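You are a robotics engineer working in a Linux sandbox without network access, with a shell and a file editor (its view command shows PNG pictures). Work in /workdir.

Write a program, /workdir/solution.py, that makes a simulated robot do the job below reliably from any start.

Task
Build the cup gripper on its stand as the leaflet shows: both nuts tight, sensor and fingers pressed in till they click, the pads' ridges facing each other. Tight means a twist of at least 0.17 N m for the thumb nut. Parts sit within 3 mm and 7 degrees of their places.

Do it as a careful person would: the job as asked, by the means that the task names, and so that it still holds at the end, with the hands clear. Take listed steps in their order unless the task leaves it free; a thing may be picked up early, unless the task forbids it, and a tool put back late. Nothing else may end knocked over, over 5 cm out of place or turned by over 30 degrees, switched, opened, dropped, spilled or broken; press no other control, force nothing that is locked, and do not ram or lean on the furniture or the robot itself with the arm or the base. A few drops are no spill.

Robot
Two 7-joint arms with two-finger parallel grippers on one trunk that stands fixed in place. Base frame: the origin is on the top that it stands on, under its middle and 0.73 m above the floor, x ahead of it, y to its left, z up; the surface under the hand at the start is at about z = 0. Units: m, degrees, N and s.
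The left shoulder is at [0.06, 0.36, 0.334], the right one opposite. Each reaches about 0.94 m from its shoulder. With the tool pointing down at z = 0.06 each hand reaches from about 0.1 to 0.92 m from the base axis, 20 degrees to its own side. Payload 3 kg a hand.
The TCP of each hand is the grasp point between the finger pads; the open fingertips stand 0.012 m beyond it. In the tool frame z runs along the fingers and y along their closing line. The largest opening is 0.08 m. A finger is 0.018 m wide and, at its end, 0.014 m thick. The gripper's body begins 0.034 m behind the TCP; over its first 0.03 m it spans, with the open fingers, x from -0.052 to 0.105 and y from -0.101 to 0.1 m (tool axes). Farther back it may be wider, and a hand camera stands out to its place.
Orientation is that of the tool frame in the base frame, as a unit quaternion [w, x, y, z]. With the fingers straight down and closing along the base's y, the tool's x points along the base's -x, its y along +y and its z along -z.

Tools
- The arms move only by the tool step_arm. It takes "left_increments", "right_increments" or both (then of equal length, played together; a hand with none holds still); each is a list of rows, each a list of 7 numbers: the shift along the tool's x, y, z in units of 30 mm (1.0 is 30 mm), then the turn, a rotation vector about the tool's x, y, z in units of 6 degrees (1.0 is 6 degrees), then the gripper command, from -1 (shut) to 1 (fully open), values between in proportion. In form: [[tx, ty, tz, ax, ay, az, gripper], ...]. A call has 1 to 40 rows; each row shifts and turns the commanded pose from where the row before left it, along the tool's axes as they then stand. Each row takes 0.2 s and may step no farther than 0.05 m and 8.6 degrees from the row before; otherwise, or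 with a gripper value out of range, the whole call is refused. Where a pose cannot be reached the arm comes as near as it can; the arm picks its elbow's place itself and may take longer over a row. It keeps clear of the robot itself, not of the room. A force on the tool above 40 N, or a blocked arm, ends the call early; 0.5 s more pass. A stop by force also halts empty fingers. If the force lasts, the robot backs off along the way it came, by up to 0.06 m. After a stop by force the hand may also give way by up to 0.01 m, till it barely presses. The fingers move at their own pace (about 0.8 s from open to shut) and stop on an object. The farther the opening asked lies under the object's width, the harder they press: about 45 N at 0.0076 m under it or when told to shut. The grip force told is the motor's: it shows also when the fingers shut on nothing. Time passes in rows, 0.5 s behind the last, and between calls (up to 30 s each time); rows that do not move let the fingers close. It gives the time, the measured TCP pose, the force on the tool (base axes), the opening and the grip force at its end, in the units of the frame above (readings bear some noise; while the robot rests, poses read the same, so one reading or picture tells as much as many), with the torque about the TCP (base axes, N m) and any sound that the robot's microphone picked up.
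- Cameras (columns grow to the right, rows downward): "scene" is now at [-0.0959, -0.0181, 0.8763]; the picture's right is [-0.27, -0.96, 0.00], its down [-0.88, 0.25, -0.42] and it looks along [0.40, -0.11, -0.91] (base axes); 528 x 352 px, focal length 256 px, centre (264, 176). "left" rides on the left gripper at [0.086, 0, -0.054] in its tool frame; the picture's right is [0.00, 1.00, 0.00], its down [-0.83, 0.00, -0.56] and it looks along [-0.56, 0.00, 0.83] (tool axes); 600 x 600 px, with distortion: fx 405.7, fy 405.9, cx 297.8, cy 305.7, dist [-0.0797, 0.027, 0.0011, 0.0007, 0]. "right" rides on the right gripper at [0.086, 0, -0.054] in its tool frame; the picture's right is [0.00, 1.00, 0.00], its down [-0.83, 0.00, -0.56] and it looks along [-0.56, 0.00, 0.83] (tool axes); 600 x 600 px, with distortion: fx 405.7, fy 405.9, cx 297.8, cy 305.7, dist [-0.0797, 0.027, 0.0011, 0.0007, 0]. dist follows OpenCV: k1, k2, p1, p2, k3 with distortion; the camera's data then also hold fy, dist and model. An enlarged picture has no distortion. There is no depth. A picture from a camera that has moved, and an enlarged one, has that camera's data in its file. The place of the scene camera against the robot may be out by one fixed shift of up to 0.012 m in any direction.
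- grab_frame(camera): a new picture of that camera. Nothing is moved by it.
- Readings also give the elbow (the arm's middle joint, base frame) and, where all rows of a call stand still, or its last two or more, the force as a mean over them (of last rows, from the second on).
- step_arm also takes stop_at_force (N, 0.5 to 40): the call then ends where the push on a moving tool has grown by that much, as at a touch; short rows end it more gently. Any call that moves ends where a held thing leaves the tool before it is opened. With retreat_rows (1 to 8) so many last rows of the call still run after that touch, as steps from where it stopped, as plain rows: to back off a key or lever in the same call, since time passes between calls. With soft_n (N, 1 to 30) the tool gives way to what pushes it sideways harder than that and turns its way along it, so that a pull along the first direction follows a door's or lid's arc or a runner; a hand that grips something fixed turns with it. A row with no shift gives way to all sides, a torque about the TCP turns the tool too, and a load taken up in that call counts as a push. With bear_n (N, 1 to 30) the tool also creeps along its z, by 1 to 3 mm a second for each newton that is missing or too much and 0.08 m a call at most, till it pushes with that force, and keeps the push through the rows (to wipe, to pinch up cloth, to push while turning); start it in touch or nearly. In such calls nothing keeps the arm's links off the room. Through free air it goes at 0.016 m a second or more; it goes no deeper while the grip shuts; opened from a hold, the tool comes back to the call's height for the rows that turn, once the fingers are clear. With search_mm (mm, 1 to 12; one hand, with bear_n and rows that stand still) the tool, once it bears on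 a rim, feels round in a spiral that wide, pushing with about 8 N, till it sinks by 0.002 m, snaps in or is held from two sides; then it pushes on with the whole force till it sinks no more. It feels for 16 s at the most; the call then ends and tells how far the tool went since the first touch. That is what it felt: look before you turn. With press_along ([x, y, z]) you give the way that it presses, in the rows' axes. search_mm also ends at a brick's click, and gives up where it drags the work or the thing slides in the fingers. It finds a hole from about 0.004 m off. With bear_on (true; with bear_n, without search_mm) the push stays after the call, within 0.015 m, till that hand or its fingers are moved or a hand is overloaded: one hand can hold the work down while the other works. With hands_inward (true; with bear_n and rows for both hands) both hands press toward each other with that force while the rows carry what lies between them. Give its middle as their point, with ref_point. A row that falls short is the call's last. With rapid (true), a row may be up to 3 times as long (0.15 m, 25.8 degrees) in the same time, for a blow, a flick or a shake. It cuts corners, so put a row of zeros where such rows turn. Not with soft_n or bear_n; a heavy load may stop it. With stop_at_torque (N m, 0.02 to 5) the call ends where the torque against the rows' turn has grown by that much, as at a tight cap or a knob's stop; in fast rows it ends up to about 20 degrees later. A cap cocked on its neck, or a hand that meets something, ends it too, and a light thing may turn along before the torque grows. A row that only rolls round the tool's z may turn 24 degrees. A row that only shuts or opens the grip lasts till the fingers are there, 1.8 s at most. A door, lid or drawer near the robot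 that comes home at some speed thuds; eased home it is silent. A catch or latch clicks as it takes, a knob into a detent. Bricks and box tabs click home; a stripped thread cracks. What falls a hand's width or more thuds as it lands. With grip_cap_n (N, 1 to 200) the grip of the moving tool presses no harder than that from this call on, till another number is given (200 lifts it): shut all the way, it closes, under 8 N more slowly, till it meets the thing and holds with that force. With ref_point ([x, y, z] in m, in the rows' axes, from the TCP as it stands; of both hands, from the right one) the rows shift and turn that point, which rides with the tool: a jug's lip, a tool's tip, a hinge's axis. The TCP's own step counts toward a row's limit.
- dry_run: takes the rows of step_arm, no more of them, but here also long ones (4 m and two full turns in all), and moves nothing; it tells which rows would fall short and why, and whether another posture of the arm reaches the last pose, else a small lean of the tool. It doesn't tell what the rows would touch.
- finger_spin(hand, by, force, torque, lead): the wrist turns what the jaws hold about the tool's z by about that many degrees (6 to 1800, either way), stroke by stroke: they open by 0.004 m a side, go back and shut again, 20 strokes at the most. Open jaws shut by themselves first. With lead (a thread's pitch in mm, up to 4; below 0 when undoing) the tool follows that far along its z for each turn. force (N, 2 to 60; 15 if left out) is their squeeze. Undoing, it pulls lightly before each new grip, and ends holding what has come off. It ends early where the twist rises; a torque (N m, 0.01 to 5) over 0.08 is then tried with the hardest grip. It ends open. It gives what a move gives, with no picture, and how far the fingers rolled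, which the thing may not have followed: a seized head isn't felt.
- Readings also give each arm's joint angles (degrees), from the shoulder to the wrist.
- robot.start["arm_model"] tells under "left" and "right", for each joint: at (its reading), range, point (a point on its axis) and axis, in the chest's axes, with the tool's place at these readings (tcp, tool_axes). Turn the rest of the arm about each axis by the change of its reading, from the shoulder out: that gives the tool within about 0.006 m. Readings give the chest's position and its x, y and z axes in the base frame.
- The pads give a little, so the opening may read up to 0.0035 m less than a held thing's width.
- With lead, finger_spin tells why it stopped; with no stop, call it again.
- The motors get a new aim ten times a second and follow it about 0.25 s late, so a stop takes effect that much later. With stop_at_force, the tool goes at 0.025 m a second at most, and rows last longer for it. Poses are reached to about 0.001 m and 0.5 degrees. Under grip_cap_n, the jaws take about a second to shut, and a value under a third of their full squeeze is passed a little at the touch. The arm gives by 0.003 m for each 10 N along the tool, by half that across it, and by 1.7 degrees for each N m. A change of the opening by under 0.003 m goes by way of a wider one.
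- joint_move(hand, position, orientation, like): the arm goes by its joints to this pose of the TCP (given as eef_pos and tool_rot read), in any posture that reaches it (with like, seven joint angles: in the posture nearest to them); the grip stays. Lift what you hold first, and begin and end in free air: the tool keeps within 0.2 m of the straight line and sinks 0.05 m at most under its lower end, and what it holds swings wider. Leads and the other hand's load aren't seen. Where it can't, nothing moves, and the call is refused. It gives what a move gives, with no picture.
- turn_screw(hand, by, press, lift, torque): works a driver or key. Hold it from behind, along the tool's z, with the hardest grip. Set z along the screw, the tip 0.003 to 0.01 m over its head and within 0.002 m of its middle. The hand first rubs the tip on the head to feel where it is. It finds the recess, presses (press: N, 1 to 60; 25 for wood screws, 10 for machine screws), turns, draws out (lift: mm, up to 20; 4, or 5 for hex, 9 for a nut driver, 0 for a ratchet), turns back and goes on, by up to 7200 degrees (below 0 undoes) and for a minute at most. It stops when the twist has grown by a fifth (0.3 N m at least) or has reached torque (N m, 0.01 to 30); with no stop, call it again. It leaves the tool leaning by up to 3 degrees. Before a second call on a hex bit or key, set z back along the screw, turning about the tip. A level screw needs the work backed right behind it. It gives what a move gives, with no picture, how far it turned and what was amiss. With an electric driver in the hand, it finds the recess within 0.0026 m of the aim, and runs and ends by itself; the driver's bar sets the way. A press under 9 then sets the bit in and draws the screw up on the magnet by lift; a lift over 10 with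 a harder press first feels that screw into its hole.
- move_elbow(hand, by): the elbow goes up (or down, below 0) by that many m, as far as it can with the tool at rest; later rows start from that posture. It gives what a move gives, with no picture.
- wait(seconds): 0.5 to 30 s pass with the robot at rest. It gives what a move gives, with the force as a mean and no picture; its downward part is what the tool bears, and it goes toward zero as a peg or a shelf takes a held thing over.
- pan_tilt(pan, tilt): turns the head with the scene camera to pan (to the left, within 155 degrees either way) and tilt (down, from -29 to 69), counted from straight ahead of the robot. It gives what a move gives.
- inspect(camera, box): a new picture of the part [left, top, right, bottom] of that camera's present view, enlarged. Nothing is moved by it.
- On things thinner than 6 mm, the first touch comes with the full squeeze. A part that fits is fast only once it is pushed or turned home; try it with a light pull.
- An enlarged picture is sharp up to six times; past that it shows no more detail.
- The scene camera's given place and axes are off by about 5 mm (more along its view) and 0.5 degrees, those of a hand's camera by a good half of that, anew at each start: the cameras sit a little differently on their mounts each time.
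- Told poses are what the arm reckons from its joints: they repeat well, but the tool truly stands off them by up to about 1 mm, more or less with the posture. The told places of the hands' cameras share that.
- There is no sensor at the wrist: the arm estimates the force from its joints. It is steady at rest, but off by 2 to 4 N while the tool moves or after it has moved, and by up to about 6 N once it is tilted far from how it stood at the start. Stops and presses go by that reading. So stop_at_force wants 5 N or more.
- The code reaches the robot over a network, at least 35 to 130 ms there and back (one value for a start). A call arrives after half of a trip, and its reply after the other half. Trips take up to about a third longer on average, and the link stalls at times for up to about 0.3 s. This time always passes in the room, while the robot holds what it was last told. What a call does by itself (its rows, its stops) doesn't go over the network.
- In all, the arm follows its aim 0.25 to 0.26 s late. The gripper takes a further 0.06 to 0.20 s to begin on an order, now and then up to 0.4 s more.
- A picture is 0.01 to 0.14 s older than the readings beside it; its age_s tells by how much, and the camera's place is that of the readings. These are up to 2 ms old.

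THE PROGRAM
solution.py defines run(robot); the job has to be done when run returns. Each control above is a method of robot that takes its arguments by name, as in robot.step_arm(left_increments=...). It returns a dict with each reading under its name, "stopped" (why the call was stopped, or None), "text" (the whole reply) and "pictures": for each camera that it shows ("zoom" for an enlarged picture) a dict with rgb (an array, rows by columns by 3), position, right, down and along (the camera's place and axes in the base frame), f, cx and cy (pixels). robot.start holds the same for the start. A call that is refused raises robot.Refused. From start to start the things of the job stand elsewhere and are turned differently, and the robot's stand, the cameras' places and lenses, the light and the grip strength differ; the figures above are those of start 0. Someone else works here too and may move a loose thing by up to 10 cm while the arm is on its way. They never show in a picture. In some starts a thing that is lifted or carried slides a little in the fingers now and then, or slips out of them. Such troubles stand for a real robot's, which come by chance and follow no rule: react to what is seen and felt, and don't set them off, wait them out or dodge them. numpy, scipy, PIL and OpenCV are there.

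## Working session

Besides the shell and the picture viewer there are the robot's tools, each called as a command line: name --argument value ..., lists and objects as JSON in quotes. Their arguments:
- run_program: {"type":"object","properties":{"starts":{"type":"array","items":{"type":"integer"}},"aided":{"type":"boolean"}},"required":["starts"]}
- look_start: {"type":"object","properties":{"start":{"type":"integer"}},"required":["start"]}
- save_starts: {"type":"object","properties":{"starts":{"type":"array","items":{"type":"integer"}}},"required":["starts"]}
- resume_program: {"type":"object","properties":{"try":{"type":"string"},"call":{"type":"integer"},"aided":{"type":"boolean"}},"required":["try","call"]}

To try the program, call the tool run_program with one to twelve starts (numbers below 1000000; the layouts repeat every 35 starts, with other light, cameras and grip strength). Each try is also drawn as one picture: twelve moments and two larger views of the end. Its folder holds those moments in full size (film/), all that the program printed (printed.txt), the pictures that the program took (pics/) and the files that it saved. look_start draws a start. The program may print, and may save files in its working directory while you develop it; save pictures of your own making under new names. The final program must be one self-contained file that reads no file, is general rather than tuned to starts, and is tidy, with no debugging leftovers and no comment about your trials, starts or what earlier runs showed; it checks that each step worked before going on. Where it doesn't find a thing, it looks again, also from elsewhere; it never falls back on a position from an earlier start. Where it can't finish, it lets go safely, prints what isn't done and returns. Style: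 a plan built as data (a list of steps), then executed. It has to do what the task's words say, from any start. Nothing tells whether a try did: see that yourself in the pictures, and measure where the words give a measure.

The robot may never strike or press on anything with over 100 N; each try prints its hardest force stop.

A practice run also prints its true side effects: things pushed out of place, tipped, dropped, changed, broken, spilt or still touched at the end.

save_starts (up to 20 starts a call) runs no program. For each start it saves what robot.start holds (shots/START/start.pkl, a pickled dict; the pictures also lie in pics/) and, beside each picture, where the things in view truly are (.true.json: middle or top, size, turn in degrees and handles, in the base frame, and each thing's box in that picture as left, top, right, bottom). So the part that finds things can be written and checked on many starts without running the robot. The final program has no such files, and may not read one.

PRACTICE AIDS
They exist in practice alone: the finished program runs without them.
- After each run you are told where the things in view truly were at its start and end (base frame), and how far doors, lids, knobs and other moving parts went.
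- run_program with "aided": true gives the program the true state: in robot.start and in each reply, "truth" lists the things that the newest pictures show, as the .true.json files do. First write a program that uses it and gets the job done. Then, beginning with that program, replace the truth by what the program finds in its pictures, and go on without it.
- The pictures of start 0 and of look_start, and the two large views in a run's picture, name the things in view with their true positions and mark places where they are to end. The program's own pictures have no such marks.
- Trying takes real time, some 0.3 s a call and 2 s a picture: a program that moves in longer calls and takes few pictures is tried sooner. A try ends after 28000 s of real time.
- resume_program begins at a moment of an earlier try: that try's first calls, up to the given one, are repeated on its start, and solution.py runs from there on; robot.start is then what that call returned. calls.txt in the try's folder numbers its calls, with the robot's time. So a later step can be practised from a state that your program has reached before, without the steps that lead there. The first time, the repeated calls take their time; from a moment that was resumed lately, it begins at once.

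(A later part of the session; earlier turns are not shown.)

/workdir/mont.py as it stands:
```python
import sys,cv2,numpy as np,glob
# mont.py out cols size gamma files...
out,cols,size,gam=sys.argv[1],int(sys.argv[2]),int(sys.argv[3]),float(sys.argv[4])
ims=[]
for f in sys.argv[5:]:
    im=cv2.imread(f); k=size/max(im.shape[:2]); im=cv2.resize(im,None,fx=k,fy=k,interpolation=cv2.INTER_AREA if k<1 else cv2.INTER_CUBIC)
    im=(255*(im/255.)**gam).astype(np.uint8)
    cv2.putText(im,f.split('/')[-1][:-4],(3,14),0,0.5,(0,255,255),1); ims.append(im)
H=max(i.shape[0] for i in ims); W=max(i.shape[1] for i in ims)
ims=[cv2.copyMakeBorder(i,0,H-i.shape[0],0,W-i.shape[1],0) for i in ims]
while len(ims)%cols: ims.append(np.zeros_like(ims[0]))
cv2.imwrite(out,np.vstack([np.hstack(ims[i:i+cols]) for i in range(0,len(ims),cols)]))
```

run_program --starts '[106,111,119,123]'

```text
start 106: the program ran to its end; ended at 1288 s after 950 calls; force stops 0; side effects: none; picture: runs/031_start106/film.png
truly, at the start (base frame, m): adapter disc middle [0.402, 0.251, 0.006], turned -149.0 degrees; light ring middle [0.411, 0.461, 0.005], turned 4.0 degrees; motor block middle [0.328, 0.5, 0.024], turned -12.0 degrees; rail housing middle [0.283, 0.291, 0.009], turned 80.0 degrees; cover plate middle [0.456, 0.037, 0.005], turned 108.0 degrees; pinion middle [0.524, 0.41, 0.005], turned -80.0 degrees; toothed slide middle [0.16, -0.035, 0.011], turned 83.0 degrees; cup pad middle [0.228, 0.123, 0.017], turned 73.0 degrees; toothed slide middle [0.135, 0.077, 0.011], turned 38.0 degrees; cup pad middle [0.405, -0.347, 0.017], turned 90.0 degrees; thumb nut middle [0.642, -0.17, 0.008], turned 179.0 degrees; gripper finger middle [0.476, -0.07, 0.048], turned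 -83.0 degrees; gripper finger middle [0.49, -0.193, 0.048], turned -83.0 degrees; leaflet middle [0.662, 0.09, 0.133], turned -83.0 degrees; parts holder middle [0.483, -0.131, 0.012], turned -83.0 degrees
truly, at the end (base frame, m): adapter disc middle [0.361, 0.1, 0.034], turned 90.0 degrees; light ring middle [0.36, 0.1, 0.045], turned -90.0 degrees; motor block middle [0.36, 0.1, 0.074], turned -90.0 degrees; rail housing middle [0.36, 0.1, 0.089], turned -90.0 degrees; cover plate middle [0.36, 0.1, 0.103], turned 90.0 degrees; pinion middle [0.36, 0.1, 0.093], turned 134.0 degrees; toothed slide middle [0.36, 0.084, 0.099], turned -90.0 degrees; cup pad middle [0.228, 0.123, 0.017], turned 73.0 degrees; toothed slide middle [0.361, 0.115, 0.099], turned 90.0 degrees; cup pad middle [0.405, -0.347, 0.017], turned 90.0 degrees; thumb nut middle [0.36, 0.12, 0.116], turned -48.0 degrees; gripper finger middle [0.557, -0.097, 0.007], turned -50.0 degrees; thumb nut middle [0.36, 0.08, 0.116], turned -147.0 degrees; gripper finger middle [0.361, 0.149, 0.132], turned -91.0 degrees; cup sensor middle [0.36, 0.1, 0.117], turned -84.0 degrees; leaflet middle [0.662, 0.09, 0.133], turned -83.0 degrees
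fingers: the finger slipped out
fingers: no way to take the part was found
fingers: no way to take the part was found
fingers: no way to take the part was found
fingers: no way to take the part was found
fingers: no way to take the part was found
fingers: no way to take the part was found
fingers: no way to take the part was found
fingers: no way to take the part was found
fingers: no way to take the part was found

start 111: the program ran to its end; ended at 1432 s after 1063 calls; force stops 0; side effects: none; picture: runs/031_start111/film.png
truly, at the start (base frame, m): adapter disc middle [0.214, -0.036, 0.006], turned 141.0 degrees; light ring middle [0.274, 0.107, 0.005], turned 84.0 degrees; motor block middle [0.311, 0.494, 0.024], turned 10.0 degrees; rail housing middle [0.175, 0.139, 0.009], turned 99.0 degrees; cover plate middle [0.412, 0.194, 0.005], turned 31.0 degrees; toothed slide middle [0.29, -0.236, 0.011], turned 163.0 degrees; cup pad middle [0.176, -0.272, 0.017], turned -91.0 degrees; toothed slide middle [0.474, 0.082, 0.011], turned -8.0 degrees; end stop middle [0.502, 0.191, 0.011], turned -7.0 degrees; cup pad middle [0.201, -0.146, 0.017], turned -65.0 degrees; thumb nut middle [0.377, -0.297, 0.008], turned -58.0 degrees; gripper finger middle [0.451, -0.073, 0.048], turned -74.0 degrees; thumb nut middle [0.115, -0.233, 0.008], turned 37.0 degrees; gripper finger middle [0.484, -0.192, 0.048], turned -74.0 degrees; cup sensor middle [0.548, -0.309, 0.016], turned 103.0 degrees; leaflet middle [0.666, 0.112, 0.133], turned -93.0 degrees
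truly, at the end (base frame, m): adapter disc middle [0.36, 0.05, 0.034], turned -90.0 degrees; light ring middle [0.36, 0.051, 0.045], turned -90.0 degrees; motor block middle [0.36, 0.051, 0.074], turned -90.0 degrees; rail housing middle [0.361, 0.05, 0.089], turned 90.0 degrees; cover plate middle [0.361, 0.05, 0.103], turned -90.0 degrees; toothed slide middle [0.361, 0.035, 0.099], turned -90.0 degrees; end stop middle [0.361, 0.123, 0.099], turned 91.0 degrees; cup pad middle [0.362, 0.096, 0.155], turned 90.0 degrees; toothed slide middle [0.361, 0.066, 0.099], turned 90.0 degrees; end stop middle [0.36, -0.021, 0.099], turned -91.0 degrees; cup pad middle [0.361, 0.004, 0.155], turned -90.0 degrees; thumb nut middle [0.36, 0.03, 0.116], turned 81.0 degrees; gripper finger middle [0.361, 0.001, 0.132], turned -90.0 degrees; thumb nut middle [0.36, 0.07, 0.116], turned 23.0 degrees; gripper finger middle [0.361, 0.1, 0.132], turned -90.0 degrees; cup sensor middle [0.361, 0.05, 0.117], turned 104.0 degrees
The cup gripper is built.

start 119: the program ran to its end; ended at 1376 s after 1049 calls; force stops 0; side effects: none; picture: runs/031_start119/film.png
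truly, at the start (base frame, m): adapter disc middle [0.253, 0.225, 0.006], turned 29.0 degrees; light ring middle [0.346, 0.225, 0.005], turned 103.0 degrees; motor block middle [0.135, 0.23, 0.024], turned 171.0 degrees; rail housing middle [0.261, 0.059, 0.009], turned 82.0 degrees; cover plate middle [0.502, 0.16, 0.005], turned -111.0 degrees; pinion middle [0.471, 0.04, 0.005], turned 169.0 degrees; toothed slide middle [0.246, -0.127, 0.011], turned 18.0 degrees; cup pad middle [0.353, -0.185, 0.017], turned 81.0 degrees; toothed slide middle [0.445, -0.347, 0.011], turned -63.0 degrees; end stop middle [0.287, 0.436, 0.011], turned 65.0 degrees; cup pad middle [0.098, -0.198, 0.017], turned -59.0 degrees; thumb nut middle [0.343, -0.033, 0.008], turned -100.0 degrees; gripper finger middle [0.48, -0.079, 0.048], turned -93.0 degrees; thumb nut middle [0.217, -0.2, 0.008], turned -93.0 degrees; gripper finger middle [0.474, -0.203, 0.048], turned -93.0 degrees; cup sensor middle [0.51, -0.353, 0.016], turned -40.0 degrees
truly, at the end (base frame, m): adapter disc middle [0.36, 0.051, 0.034], turned 90.0 degrees; light ring middle [0.361, 0.05, 0.045], turned 90.0 degrees; motor block middle [0.361, 0.05, 0.074], turned -90.0 degrees; rail housing middle [0.36, 0.049, 0.089], turned 91.0 degrees; cover plate middle [0.361, 0.051, 0.103], turned -90.0 degrees; pinion middle [0.36, 0.05, 0.093], turned 92.0 degrees; toothed slide middle [0.36, 0.065, 0.099], turned 91.0 degrees; end stop middle [0.362, -0.021, 0.099], turned -88.0 degrees; cup pad middle [0.36, 0.096, 0.155], turned 89.0 degrees; toothed slide middle [0.36, 0.036, 0.099], turned -88.0 degrees; end stop middle [0.359, 0.122, 0.099], turned -90.0 degrees; cup pad middle [0.361, 0.005, 0.155],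 turned -90.0 degrees; thumb nut middle [0.36, 0.07, 0.116], turned 31.0 degrees; gripper finger middle [0.36, 0.099, 0.132], turned -90.0 degrees; thumb nut middle [0.36, 0.03, 0.116], turned -101.0 degrees; gripper finger middle [0.361, 0.002, 0.132], turned -90.0 degrees
The cup gripper is built.

start 123: the program ran to its end; ended at 1736 s after 1256 calls; force stops 0; side effects: none; picture: runs/031_start123/film.png
truly, at the start (base frame, m): adapter disc middle [0.223, -0.009, 0.006], turned -51.0 degrees; light ring middle [0.175, 0.158, 0.005], turned -42.0 degrees; motor block middle [0.302, 0.45, 0.024], turned 113.0 degrees; rail housing middle [0.279, 0.308, 0.009], turned 94.0 degrees; cover plate middle [0.435, 0.07, 0.005], turned -173.0 degrees; pinion middle [0.501, 0.052, 0.005], turned 147.0 degrees; toothed slide middle [0.333, -0.117, 0.011], turned 83.0 degrees; cup pad middle [0.339, -0.327, 0.017], turned -105.0 degrees; toothed slide middle [0.366, -0.449, 0.011], turned 111.0 degrees; cup pad middle [0.212, -0.142, 0.017], turned -151.0 degrees; gripper finger middle [0.425, -0.161, 0.048], turned -90.0 degrees; gripper finger middle [0.425, -0.285, 0.048], turned -90.0 degrees; cup sensor middle [0.485, -0.204, 0.007], turned 78.0 degrees; leaflet middle [0.64, 0.049, 0.133], turned -93.0 degrees; parts holder middle [0.425, -0.223, 0.012], turned -90.0 degrees
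truly, at the end (base frame, m): motor block middle [0.31, 0.049, 0.074], turned 90.0 degrees; rail housing middle [0.309, 0.05, 0.089], turned 90.0 degrees; cover plate middle [0.31, 0.05, 0.103], turned 90.0 degrees; pinion middle [0.31, 0.049, 0.093], turned -121.0 degrees; toothed slide middle [0.31, 0.066, 0.099], turned 90.0 degrees; cup pad middle [0.339, -0.327, 0.017], turned -105.0 degrees; toothed slide middle [0.309, 0.034, 0.099], turned -90.0 degrees; cup pad middle [0.212, -0.142, 0.017], turned -151.0 degrees; gripper finger middle [0.425, -0.161, 0.048], turned -90.0 degrees; thumb nut middle [0.31, 0.07, 0.116], turned -142.0 degrees; gripper finger middle [0.425, -0.285, 0.048], turned -90.0 degrees; cup sensor middle [-0.027, -0.102, 0.007], turned -68.0 degrees
cup sensor: the sensor is no longer where it was
cup sensor: the sensor is not as it seemed
cup sensor: the sensor is not as it seemed
cup sensor: no way to take the part was found
cup sensor: no way to take the part was found
cup sensor: no way to take the part was found
cup sensor: no way to take the part was found
cup sensor: no way to take the part was found
cup sensor: no way to take the part was found
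cup sensor: no way to take the part was found
```

```bash
cd /workdir; grep -vE "  #| dry " runs/031_start106/log.txt | awk '/checkpoint finger/{p=1} p' | uniq | cut -c1-220 | head -50; echo; grep -vE "  #| dry " runs/031_start123/log.txt | awk '/checkpoint sensor/{p=1} p' | uniq | cut -c1-220 | head -70
```

```text
1208 == checkpoint finger call 880
1208 grasp right finger(474,-70,94|0.36) [474 -70 59 yaw 94 tilt 0] 0 36.0 53
1219   close 0.85 [ 0.19  0.   -0.39  0.    0.   -0.06] 0.87
1221   took shut [-0.11  0.11 -0.   -0.    0.    0.07] w 21.3 bias [-0.1  -0.   -0.13 -0.01  0.35  0.01] 0.77
1225 SETBACK the finger slipped out
1242   located finger(533,-69,-57|0.70) [ 1.   -0.01 -0.07  8.12] 3 [474.93 -69.42   0.   474.93 -69.42 135.  ] 4
1242 == checkpoint finger call 913
1242 grasp right finger(489,-192,96|0.59) [489 -192 59 yaw 96 tilt 0] 0 36.0 54
1257   close 0.47 [ 0.15 -0.06  0.06  0.    0.   -0.15] 0.9
1259   took shut [ 0.31  0.06 -0.   -0.    0.    0.91] w 21.5 bias [-0.1   0.08 -0.15  0.05  0.37 -0.03] 0.88
1264   load [-0.23 -0.    0.09 -0.01 -0.93  0.04] 0.83
1264   fitting [50.  0. 96. -0.] 0.0 0
1269   load [-0.37  0.02 -0.03 -0.03 -0.9   0.04] 0.85
1273   load [-0.4   0.04  0.04 -0.05 -0.94  0.04] 0.84
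1273   sight slide [359.65  99.78  -0.53  90.07] off seat [0.25 0.4  0.19] 0.76
1274    miss [0.55 0.41 0.03]
1277   entered [ 0.35  0.61 10.23] [1.8 1.8 1.2]
1279   lowered [0.45 0.11 0.73] [-0.2  0.1  4.1]
1280 == checkpoint lowered call 944
1282    EXTRA step_arm {'heard': 'snap'}
1282    bore 10 [ 0.47  0.57 -1.04] [ 1.  -1.5  9.7] 
1288   seat [ 0.34 -0.71 -0.44  0.22  0.   -0.26] 0.8 stand [359.55  99.72  -0.1   90.17]
1288 == checkpoint finger call 950
1288 SETBACK no way to take the part was found
1288 == checkpoint finger call 950
1288 SETBACK no way to take the part was found
1288 == checkpoint finger call 950
1288 SETBACK no way to take the part was found
1288 == checkpoint finger call 950
1288 SETBACK no way to take the part was found
1288 == checkpoint finger call 950
1288 SETBACK no way to take the part was found
1288 == checkpoint finger call 950
1288 SETBACK no way to take the part was found
1288 == checkpoint finger call 950
1288 SETBACK no way to take the part was found
1288 == checkpoint finger call 950
1288 SETBACK no way to take the part was found
1288 == checkpoint finger call 950
1288 SETBACK no way to take the part was found
1288 end 950

1115 == checkpoint sensor call 824
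1115 grasp left sensor(470,-200,-12|0.58) [496 -205 14 yaw 167 tilt 0] 0 28.0 65
1123 grasp left sensor(503,-270,-25|0.71) [523 -280 14 yaw 153 tilt 0] 0 28.0 64
1137   close 0.88 [ 0.17 -0.13 -0.14  0.06 -0.   -0.  ] 0.91
1140   took shut [ 0.   -0.03 -0.68  0.23 -0.    0.  ] w 12.7 bias [ 0.3   0.    0.11 -0.   -0.79  0.  ] 0.89
1143   load [ 0.07 -0.01 -0.02  0.    0.11 -0.04] 0.93
1143   load [ 0.07 -0.02 -0.01  0.01  0.11 -0.04] 0.92
1143   put sensor(521,-257,-146|0.60) [-1.  0. -0.  7.] [534 -277 14 yaw 123 tilt 0]
1150   load [-0.11  0.01  0.06 -0.01 -0.02 -0.13] 0.91
1160 == checkpoint sensor call 857
1160 grasp right sensor(521,-257,-146|0.60) [537 -281 16 yaw -56 tilt 45] 0 28.0 121
1197   close 0.9 [ 0.09 -0.05  0.06 -0.06 -0.   -0.  ] 0.87
1199   took shut [ 0.01 -0.64 -0.09 -1.82 -0.01 -0.  ] w 13.0 bias [ 0.32 -0.01  0.03 -0.02 -0.21 -0.01] 0.89
1202   load [-0.1  -0.04  0.11 -0.01 -0.15  0.05] 0.88
1202   fitting [-20.   0. 125. 135.] 0.0 45
1217   load [-0.18  0.04  0.27 -0.11 -0.3   0.08] 0.88
1221   load [-0.24  0.04  0.25 -0.13 -0.21  0.09] 0.9
1221   sight nut [310.46  50.45  -0.09  90.1 ] off seat [ 0.05  0.13 -0.  ] 0.74
1222    miss [-0.59  0.03 -0.39]
1223   entered [ 0.21 -0.27  0.01] [ 1.8 -1.3  0.3]
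1223   lowered [ 0.21 -0.27  0.01] [ 1.8 -1.3  0.3]
1224 == checkpoint lowered call 893
1228 == checkpoint sensor call 896
1228 grasp right sensor(310,30,-134|2.00) [310 30 150 yaw -134 tilt 0] 0 28.0 55
1231 SETBACK the sensor is no longer where it was
1250   located sensor(309,48,14|0.22) [-0.04  0.01  1.   98.52] 3 [310.47  30.51   0.   310.47  30.51 135.  ] 13
1269   located sensor(310,49,-141|0.25) [ 0.02 -0.01  1.   97.56] 3 [310.5   48.31   0.   310.5   48.31 135.  ] 18
1280 == checkpoint sensor call 944
1352   located sensor(436,-158,-154|0.18) [-0.49  0.23  0.84 61.79] 3 [ 448.75 -164.08    0.    399.38 -148.73  135.  ] 3
1403   located sensor(310,70,26|0.18) [  0.01  -0.03   1.   126.19] 3 [163.42 144.59   0.   336.7  -87.89 135.  ] 10
1403 == checkpoint sensor call 1038
1497   located sensor(311,111,76|0.18) [-0.31 -0.4  -0.86 32.37] 3 [279.04 113.1    0.   339.05 155.59 135.  ] 12
1538   located sensor(427,-277,-108|0.13) [ 0.45  0.17 -0.88 91.6 ] 3 [ 415.7  -259.8     0.    430.17 -300.34  135.  ] 3
1568   located sensor(503,543,0|0.06) [0. 0. 1. 0.] 3 [531.27 435.41   0.   505.86 416.49 135.  ] 3
1597   located sensor(269,17,26|0.27) [-0.25  0.22 -0.94 47.44] 3 [ 140.86 -112.84    0.    399.94  215.59  135.  ] 3
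1597 == checkpoint sensor call 1168
1597 grasp right sensor(588,-601,0|0.37) [588 -601 25 yaw -59 tilt 0] 0 28.0 73
1619 SETBACK the sensor is not as it seemed
1644   located sensor(601,-638,-126|0.40) [-0.2   0.48 -0.85 38.36] 3 [ 588.24 -601.98    0.    588.24 -601.98  135.  ] 2
1670   located sensor(485,-426,26|0.28) [ -0.55   0.59  -0.59 134.9 ] 3 [ 342.18 -303.69    0.    550.95 -447.02  135.  ] 4
1688   located sensor(431,-157,-92|0.06) [-0.1   0.45  0.88 63.8 ] 3 [ 381.61 -124.49    0.    451.69 -182.37  135.  ] 4
1688 == checkpoint sensor call 1227
1688 grasp right sensor(138,-603,0|0.36) [138 -605 35 yaw -75 tilt 24] 0 28.0 106
1700 SETBACK the sensor is not as it seemed
1735   located sensor(131,-629,-171|0.35) [ 0.22 -0.17  0.96 13.8 ] 3 [ 138.05 -603.84    0.    138.05 -603.84  135.  ] 2
1735 == checkpoint sensor call 1256
1735 SETBACK no way to take the part was found
1735 == checkpoint sensor call 1256
1735 SETBACK no way to take the part was found
1735 == checkpoint sensor call 1256
1735 SETBACK no way to take the part was found
1735 == checkpoint sensor call 1256
1735 SETBACK no way to take the part was found
1735 == checkpoint sensor call 1256
1735 SETBACK no way to take the part was found
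1735 == checkpoint sensor call 1256
1735 SETBACK no way to take the part was found
1735 == checkpoint sensor call 1256
1735 SETBACK no way to take the part was found
1735 end 1256
```

View /workdir/runs/031_start106/film.png

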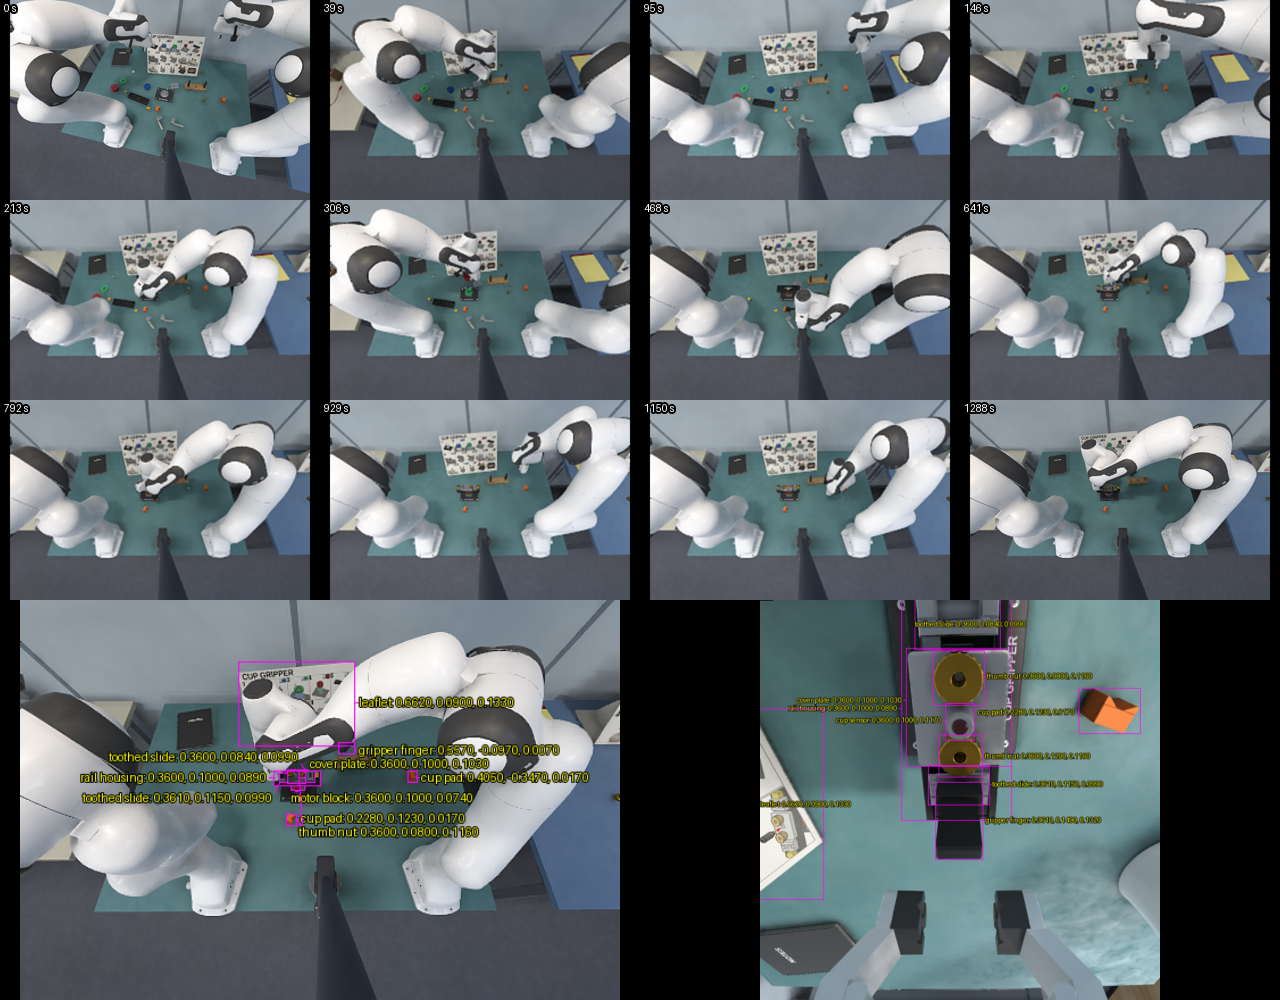

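```bash
cd /workdir && for s in 106 111 119 123; do echo == $s; grep -E "SETBACK|load far|searched|shifted|missing|EXTRA.*(leant|thud|pop)|  put |sight pad|stop (left|right)" runs/031_start$s/log.txt | uniq | grep -v "no way to take" | cut -c1-190 | head -40; done; for r in runs/029_start5[257] runs/026_start26; do echo == $r; grep -E "took|SETBACK|left the tool" $r/log.txt | grep -B1 -E "left the tool|slipped|did not come" | cut -c1-140; done
```

```text
== 106
 161 missing ['slide']
 650   put cover(320,-120,-72|0.60) [ 0. -0.  1.  0.] [321 -119 16 yaw -162 tilt -12]
 663    stop right stopped in row 8 (right hand): the force on the tool changed by as much as was asked; the commanded pose now l [ 0.18  0.51 -0.85 -0.03 -0.23 -0.2 ]
 741    stop right stopped in row 4 (right hand): the force on the tool changed by as much as was asked; the commanded pose now l [ 0.2   0.17 -3.71  0.13  0.32  0.25]
 898   put nut(560,-300,0|0.60) [-0. -0.  1.  0.] [559 -301 19 yaw 90 tilt -23]
 909    stop right stopped in row 7 (right hand): the force on the tool changed by as much as was asked; the commanded pose now l [-0.54 -0.3  -1.12  0.26  0.12  0.44]
1159   put sensor(380,-180,-30|0.60) [0. 0. 1. 0.] [379 -181 26 yaw 45 tilt 0]
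1168    stop right stopped in row 8 (right hand): the force on the tool changed by as much as was asked; the commanded pose now l [-0.67 -0.35 -0.72 -0.03  0.04 -0.18]
1225 SETBACK the finger slipped out
== 111
 170 missing ['ring', 'finger']
 208   put pinion(290,240,11|0.60) [-0.  0.  1.  0.] [289 239 17 yaw 56 tilt 0]
 605   put stop(290,240,65|0.60) [-0. -0.  1.  0.] [290 242 19 yaw 65 tilt 45]
 901   put nut(290,-210,-30|0.60) [-0.  0.  1.  0.] [291 -208 19 yaw 44 tilt 45]
 960    stop left stopped in row 4 (left hand): the force on the tool changed by as much as was asked; the commanded pose now li [-0.21 -0.61 -3.37  0.38  0.03 -0.12]
1336   put pad(289,-243,89|0.60) [0. 0. 1. 0.] [291 -240 26 yaw 0 tilt 44]
1406   sight pad [360.11  50.01  -0.06  90.08] off seat [ 1.38 -0.47 -0.28] 0.72
1406   sight pad [360.11  50.01  -0.06  90.08] off seat [ 0.88  0.01 -0.07] 0.42
1416   shifted -1.4 [-1.  -0.3 -0.4] [ 0.8  2.2 -0.7]
1425   sight pad [360.37  50.42  -0.07  89.98] off seat [ 0.3  -0.76 -0.16] 0.7
1425   sight pad [360.37  50.42  -0.07  89.98] off seat [0.86 0.59 0.39] 0.5
== 119
 167 missing ['pinion', 'finger']
 210   put nut(410,-150,-89|0.60) [-0. -0.  1.  0.] [409 -149 17 yaw 0 tilt 0]
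 380   put rail(290,240,82|0.60) [-0. -0.  1.  0.] [283 190 15 yaw 82 tilt 0]
 464   searched [-0.14 -2.14  5.77] [ 0.6  0.9 -1.4]
 687   put cover(470,240,69|0.60) [0. 0. 1. 0.] [470 240 14 yaw -21 tilt 0]
 770    stop left stopped in row 5 (left hand): the force on the tool changed by as much as was asked; the commanded pose now li [ 0.32 -0.37 -3.89  0.18 -0.07  0.22]
1296   put pad(291,-182,120|0.60) [ 0. -0.  1.  0.] [291 -179 26 yaw 31 tilt 45]
1305    stop right stopped in row 8 (right hand): the force on the tool changed by as much as was asked; the commanded pose now l [-0.31  0.09 -0.31 -0.08  0.21  0.09]
1368   sight pad [360.38  50.29  -0.02  90.14] off seat [ 0.93  0.09 -0.26] 0.73
1368   sight pad [360.38  50.29  -0.02  90.14] off seat [ 1.19 -0.77  0.03] 0.67
== 123
 158 missing []
 192   put stop(470,270,171|0.60) [-0. -0.  1.  0.] [472 269 24 yaw -8 tilt 0]
 201    stop right stopped in row 7 (right hand): the force on the tool changed by as much as was asked; the commanded pose now l [-0.09  0.17 -1.36 -0.11  0.01 -0.04]
 439   searched [ 1.07 -0.43  5.48] [0.1 1.3 1.8]
 527   put slide(347,-170,143|0.60) [-0.  0.  1.  0.] [343 -174 18 yaw -126 tilt 12]
 539    stop left stopped in row 8 (left hand): the force on the tool changed by as much as was asked; the commanded pose now li [ 0.05  0.38 -1.72 -0.05 -0.3   0.  ]
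 761    stop left stopped in row 5 (left hand): the force on the tool changed by as much as was asked; the commanded pose now li [-0.41 -0.33 -3.17  0.02  0.49  0.18]
1143   put sensor(521,-257,-146|0.60) [-1.  0. -0.  7.] [534 -277 14 yaw 123 tilt 0]
1231 SETBACK the sensor is no longer where it was
1619 SETBACK the sensor is not as it seemed
1700 SETBACK the sensor is not as it seemed
== runs/029_start52
== runs/029_start55
 170   took shut [ 0.06  0.14  0.01 -0.    0.    0.42] w 57.3 bias [ 0.01 -0.13 -0.05 -0.31  0.13  0.01] 0.98
 173    stop right stopped in row 4 (right hand): the held thing left the tool; the commanded pose is now the measured one [-0.26  0.08  0.0
 173 SETBACK the disc did not come up
== runs/029_start57
 183   took shut [-0.01 -0.07  0.01  0.    0.   -0.37] w 57.2 bias [ 0.01  0.02 -0.01  0.06  0.01 -0.02] 0.97
 186    stop right stopped in row 4 (right hand): the held thing left the tool; the commanded pose is now the measured one [ 0.59 -0.24 -0.2
 186 SETBACK the disc did not come up
--
 801   took shut [ 0.11 -0.01  0.01 -0.   -0.    0.  ] w 22.0 bias [ 0.02  0.04  0.05 -0.37 -0.18  0.  ] 0.93
 806    stop right stopped in row 9 (right hand): the held thing left the tool; the commanded pose is now the measured one [ 226.9  -187.57 
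--
2159   took shut [-0.02  0.08  0.01  0.    0.    0.4 ] w 7.5 bias [-0.14  0.27 -0.02  0.3   0.13 -0.11] 0.85
2168    stop left stopped in row 26 (left hand): the held thing left the tool; the commanded pose is now the measured one [133.67  -2.93 -56
== runs/026_start26
 273   took 0.88 12 [-0.05 -0.1   0.38  0.  ] shut [ 0.13  0.07 -0.05] w 57.1 held [-0.24 -0.13 -0.27  0.12 -0.23  0.06] bias [ 0.08  0.11 -
 293    stop left stopped in row 3 (left hand): the held thing left the tool; the commanded pose is now the measured one [-0.77  0.5  -0.3  
--
1622 SETBACK the nut does not get tight
1627 SETBACK the nut slipped out
```

```bash
cd /workdir && grep -E "  # o[0-9]" runs/031_start123/log.txt | awk '$1>1195 && $1<1252' | tr '\n' ' '; f=$(grep -E "  # o[0-9]" runs/031_start123/log.txt | awk '$1>1198 && $1<1240 {print "runs/031_start123/"$3".jpg"}'); python3 mont.py /tmp/m.png 4 450 1 $f; awk '$1>=889 && $1<=898' runs/031_start123/calls.txt | cut -c1-400
```

```text
1197    # o194_second_sensor 1199    # o195_held_sensor 1202    # o196_load_sensor 1217    # o197_load_sensor 1217    # o198_aside_ 1221    # o199_load_sensor 1221    # o200_hover_nut 1231    # o201_round_ 1250    # o202_locate_sensor 1250    # o203_locate_sensor 1250    # o204_locate_sensor 889 1221.4 s wait
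890 1221.4 s inspect
891 1222.4 s step_arm
892 1223.4 s step_arm
893 1224.5 s wait
894 1225.5 s step_arm
895 1226.8 s step_arm
896 1228.0 s step_arm
897 1228.1 s dry_run
898 1230.2 s step_arm
```

View /tmp/m.png

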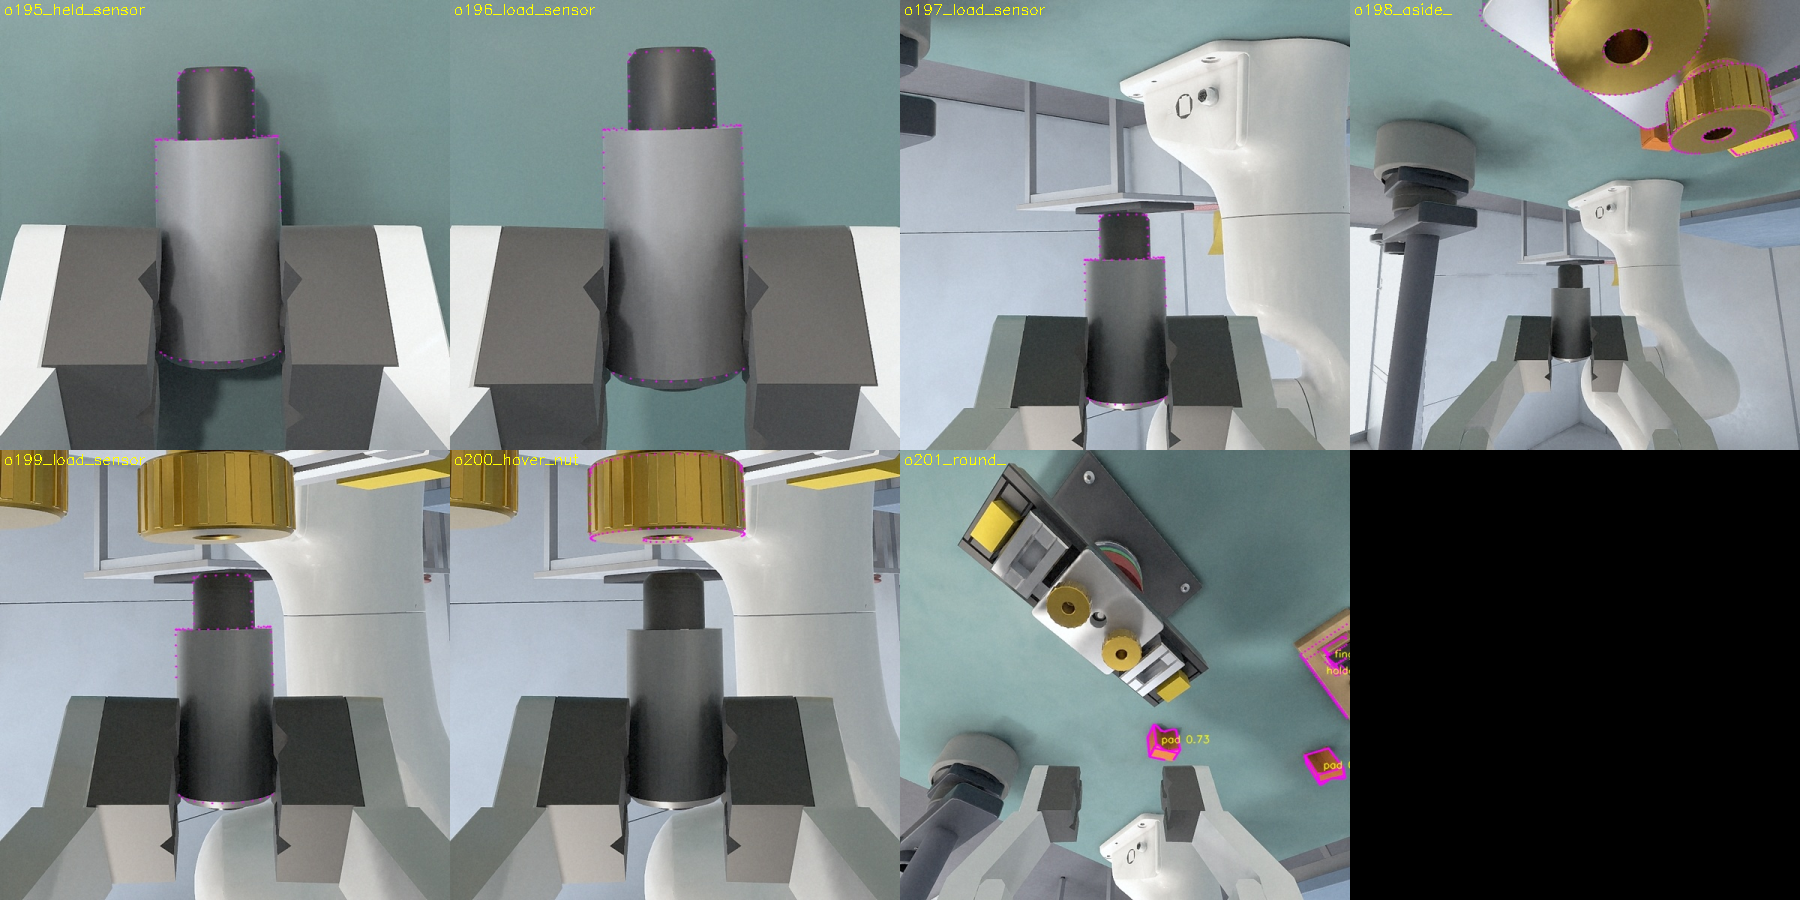

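```bash
cd /workdir; wc -l src/*
```

```text
    18 src/00_head.py
   281 src/10_geometry.py
    64 src/20_parts.py
   150 src/30_vision.py
   252 src/35_detect.py
   116 src/37_locate.py
   305 src/40_arm.py
    47 src/50_room.py
   121 src/55_table.py
   245 src/60_planning.py
   209 src/70_survey.py
   258 src/72_handler.py
   338 src/75_builder.py
    83 src/80_plan.py
    44 src/kin0.py
  2531 total
```

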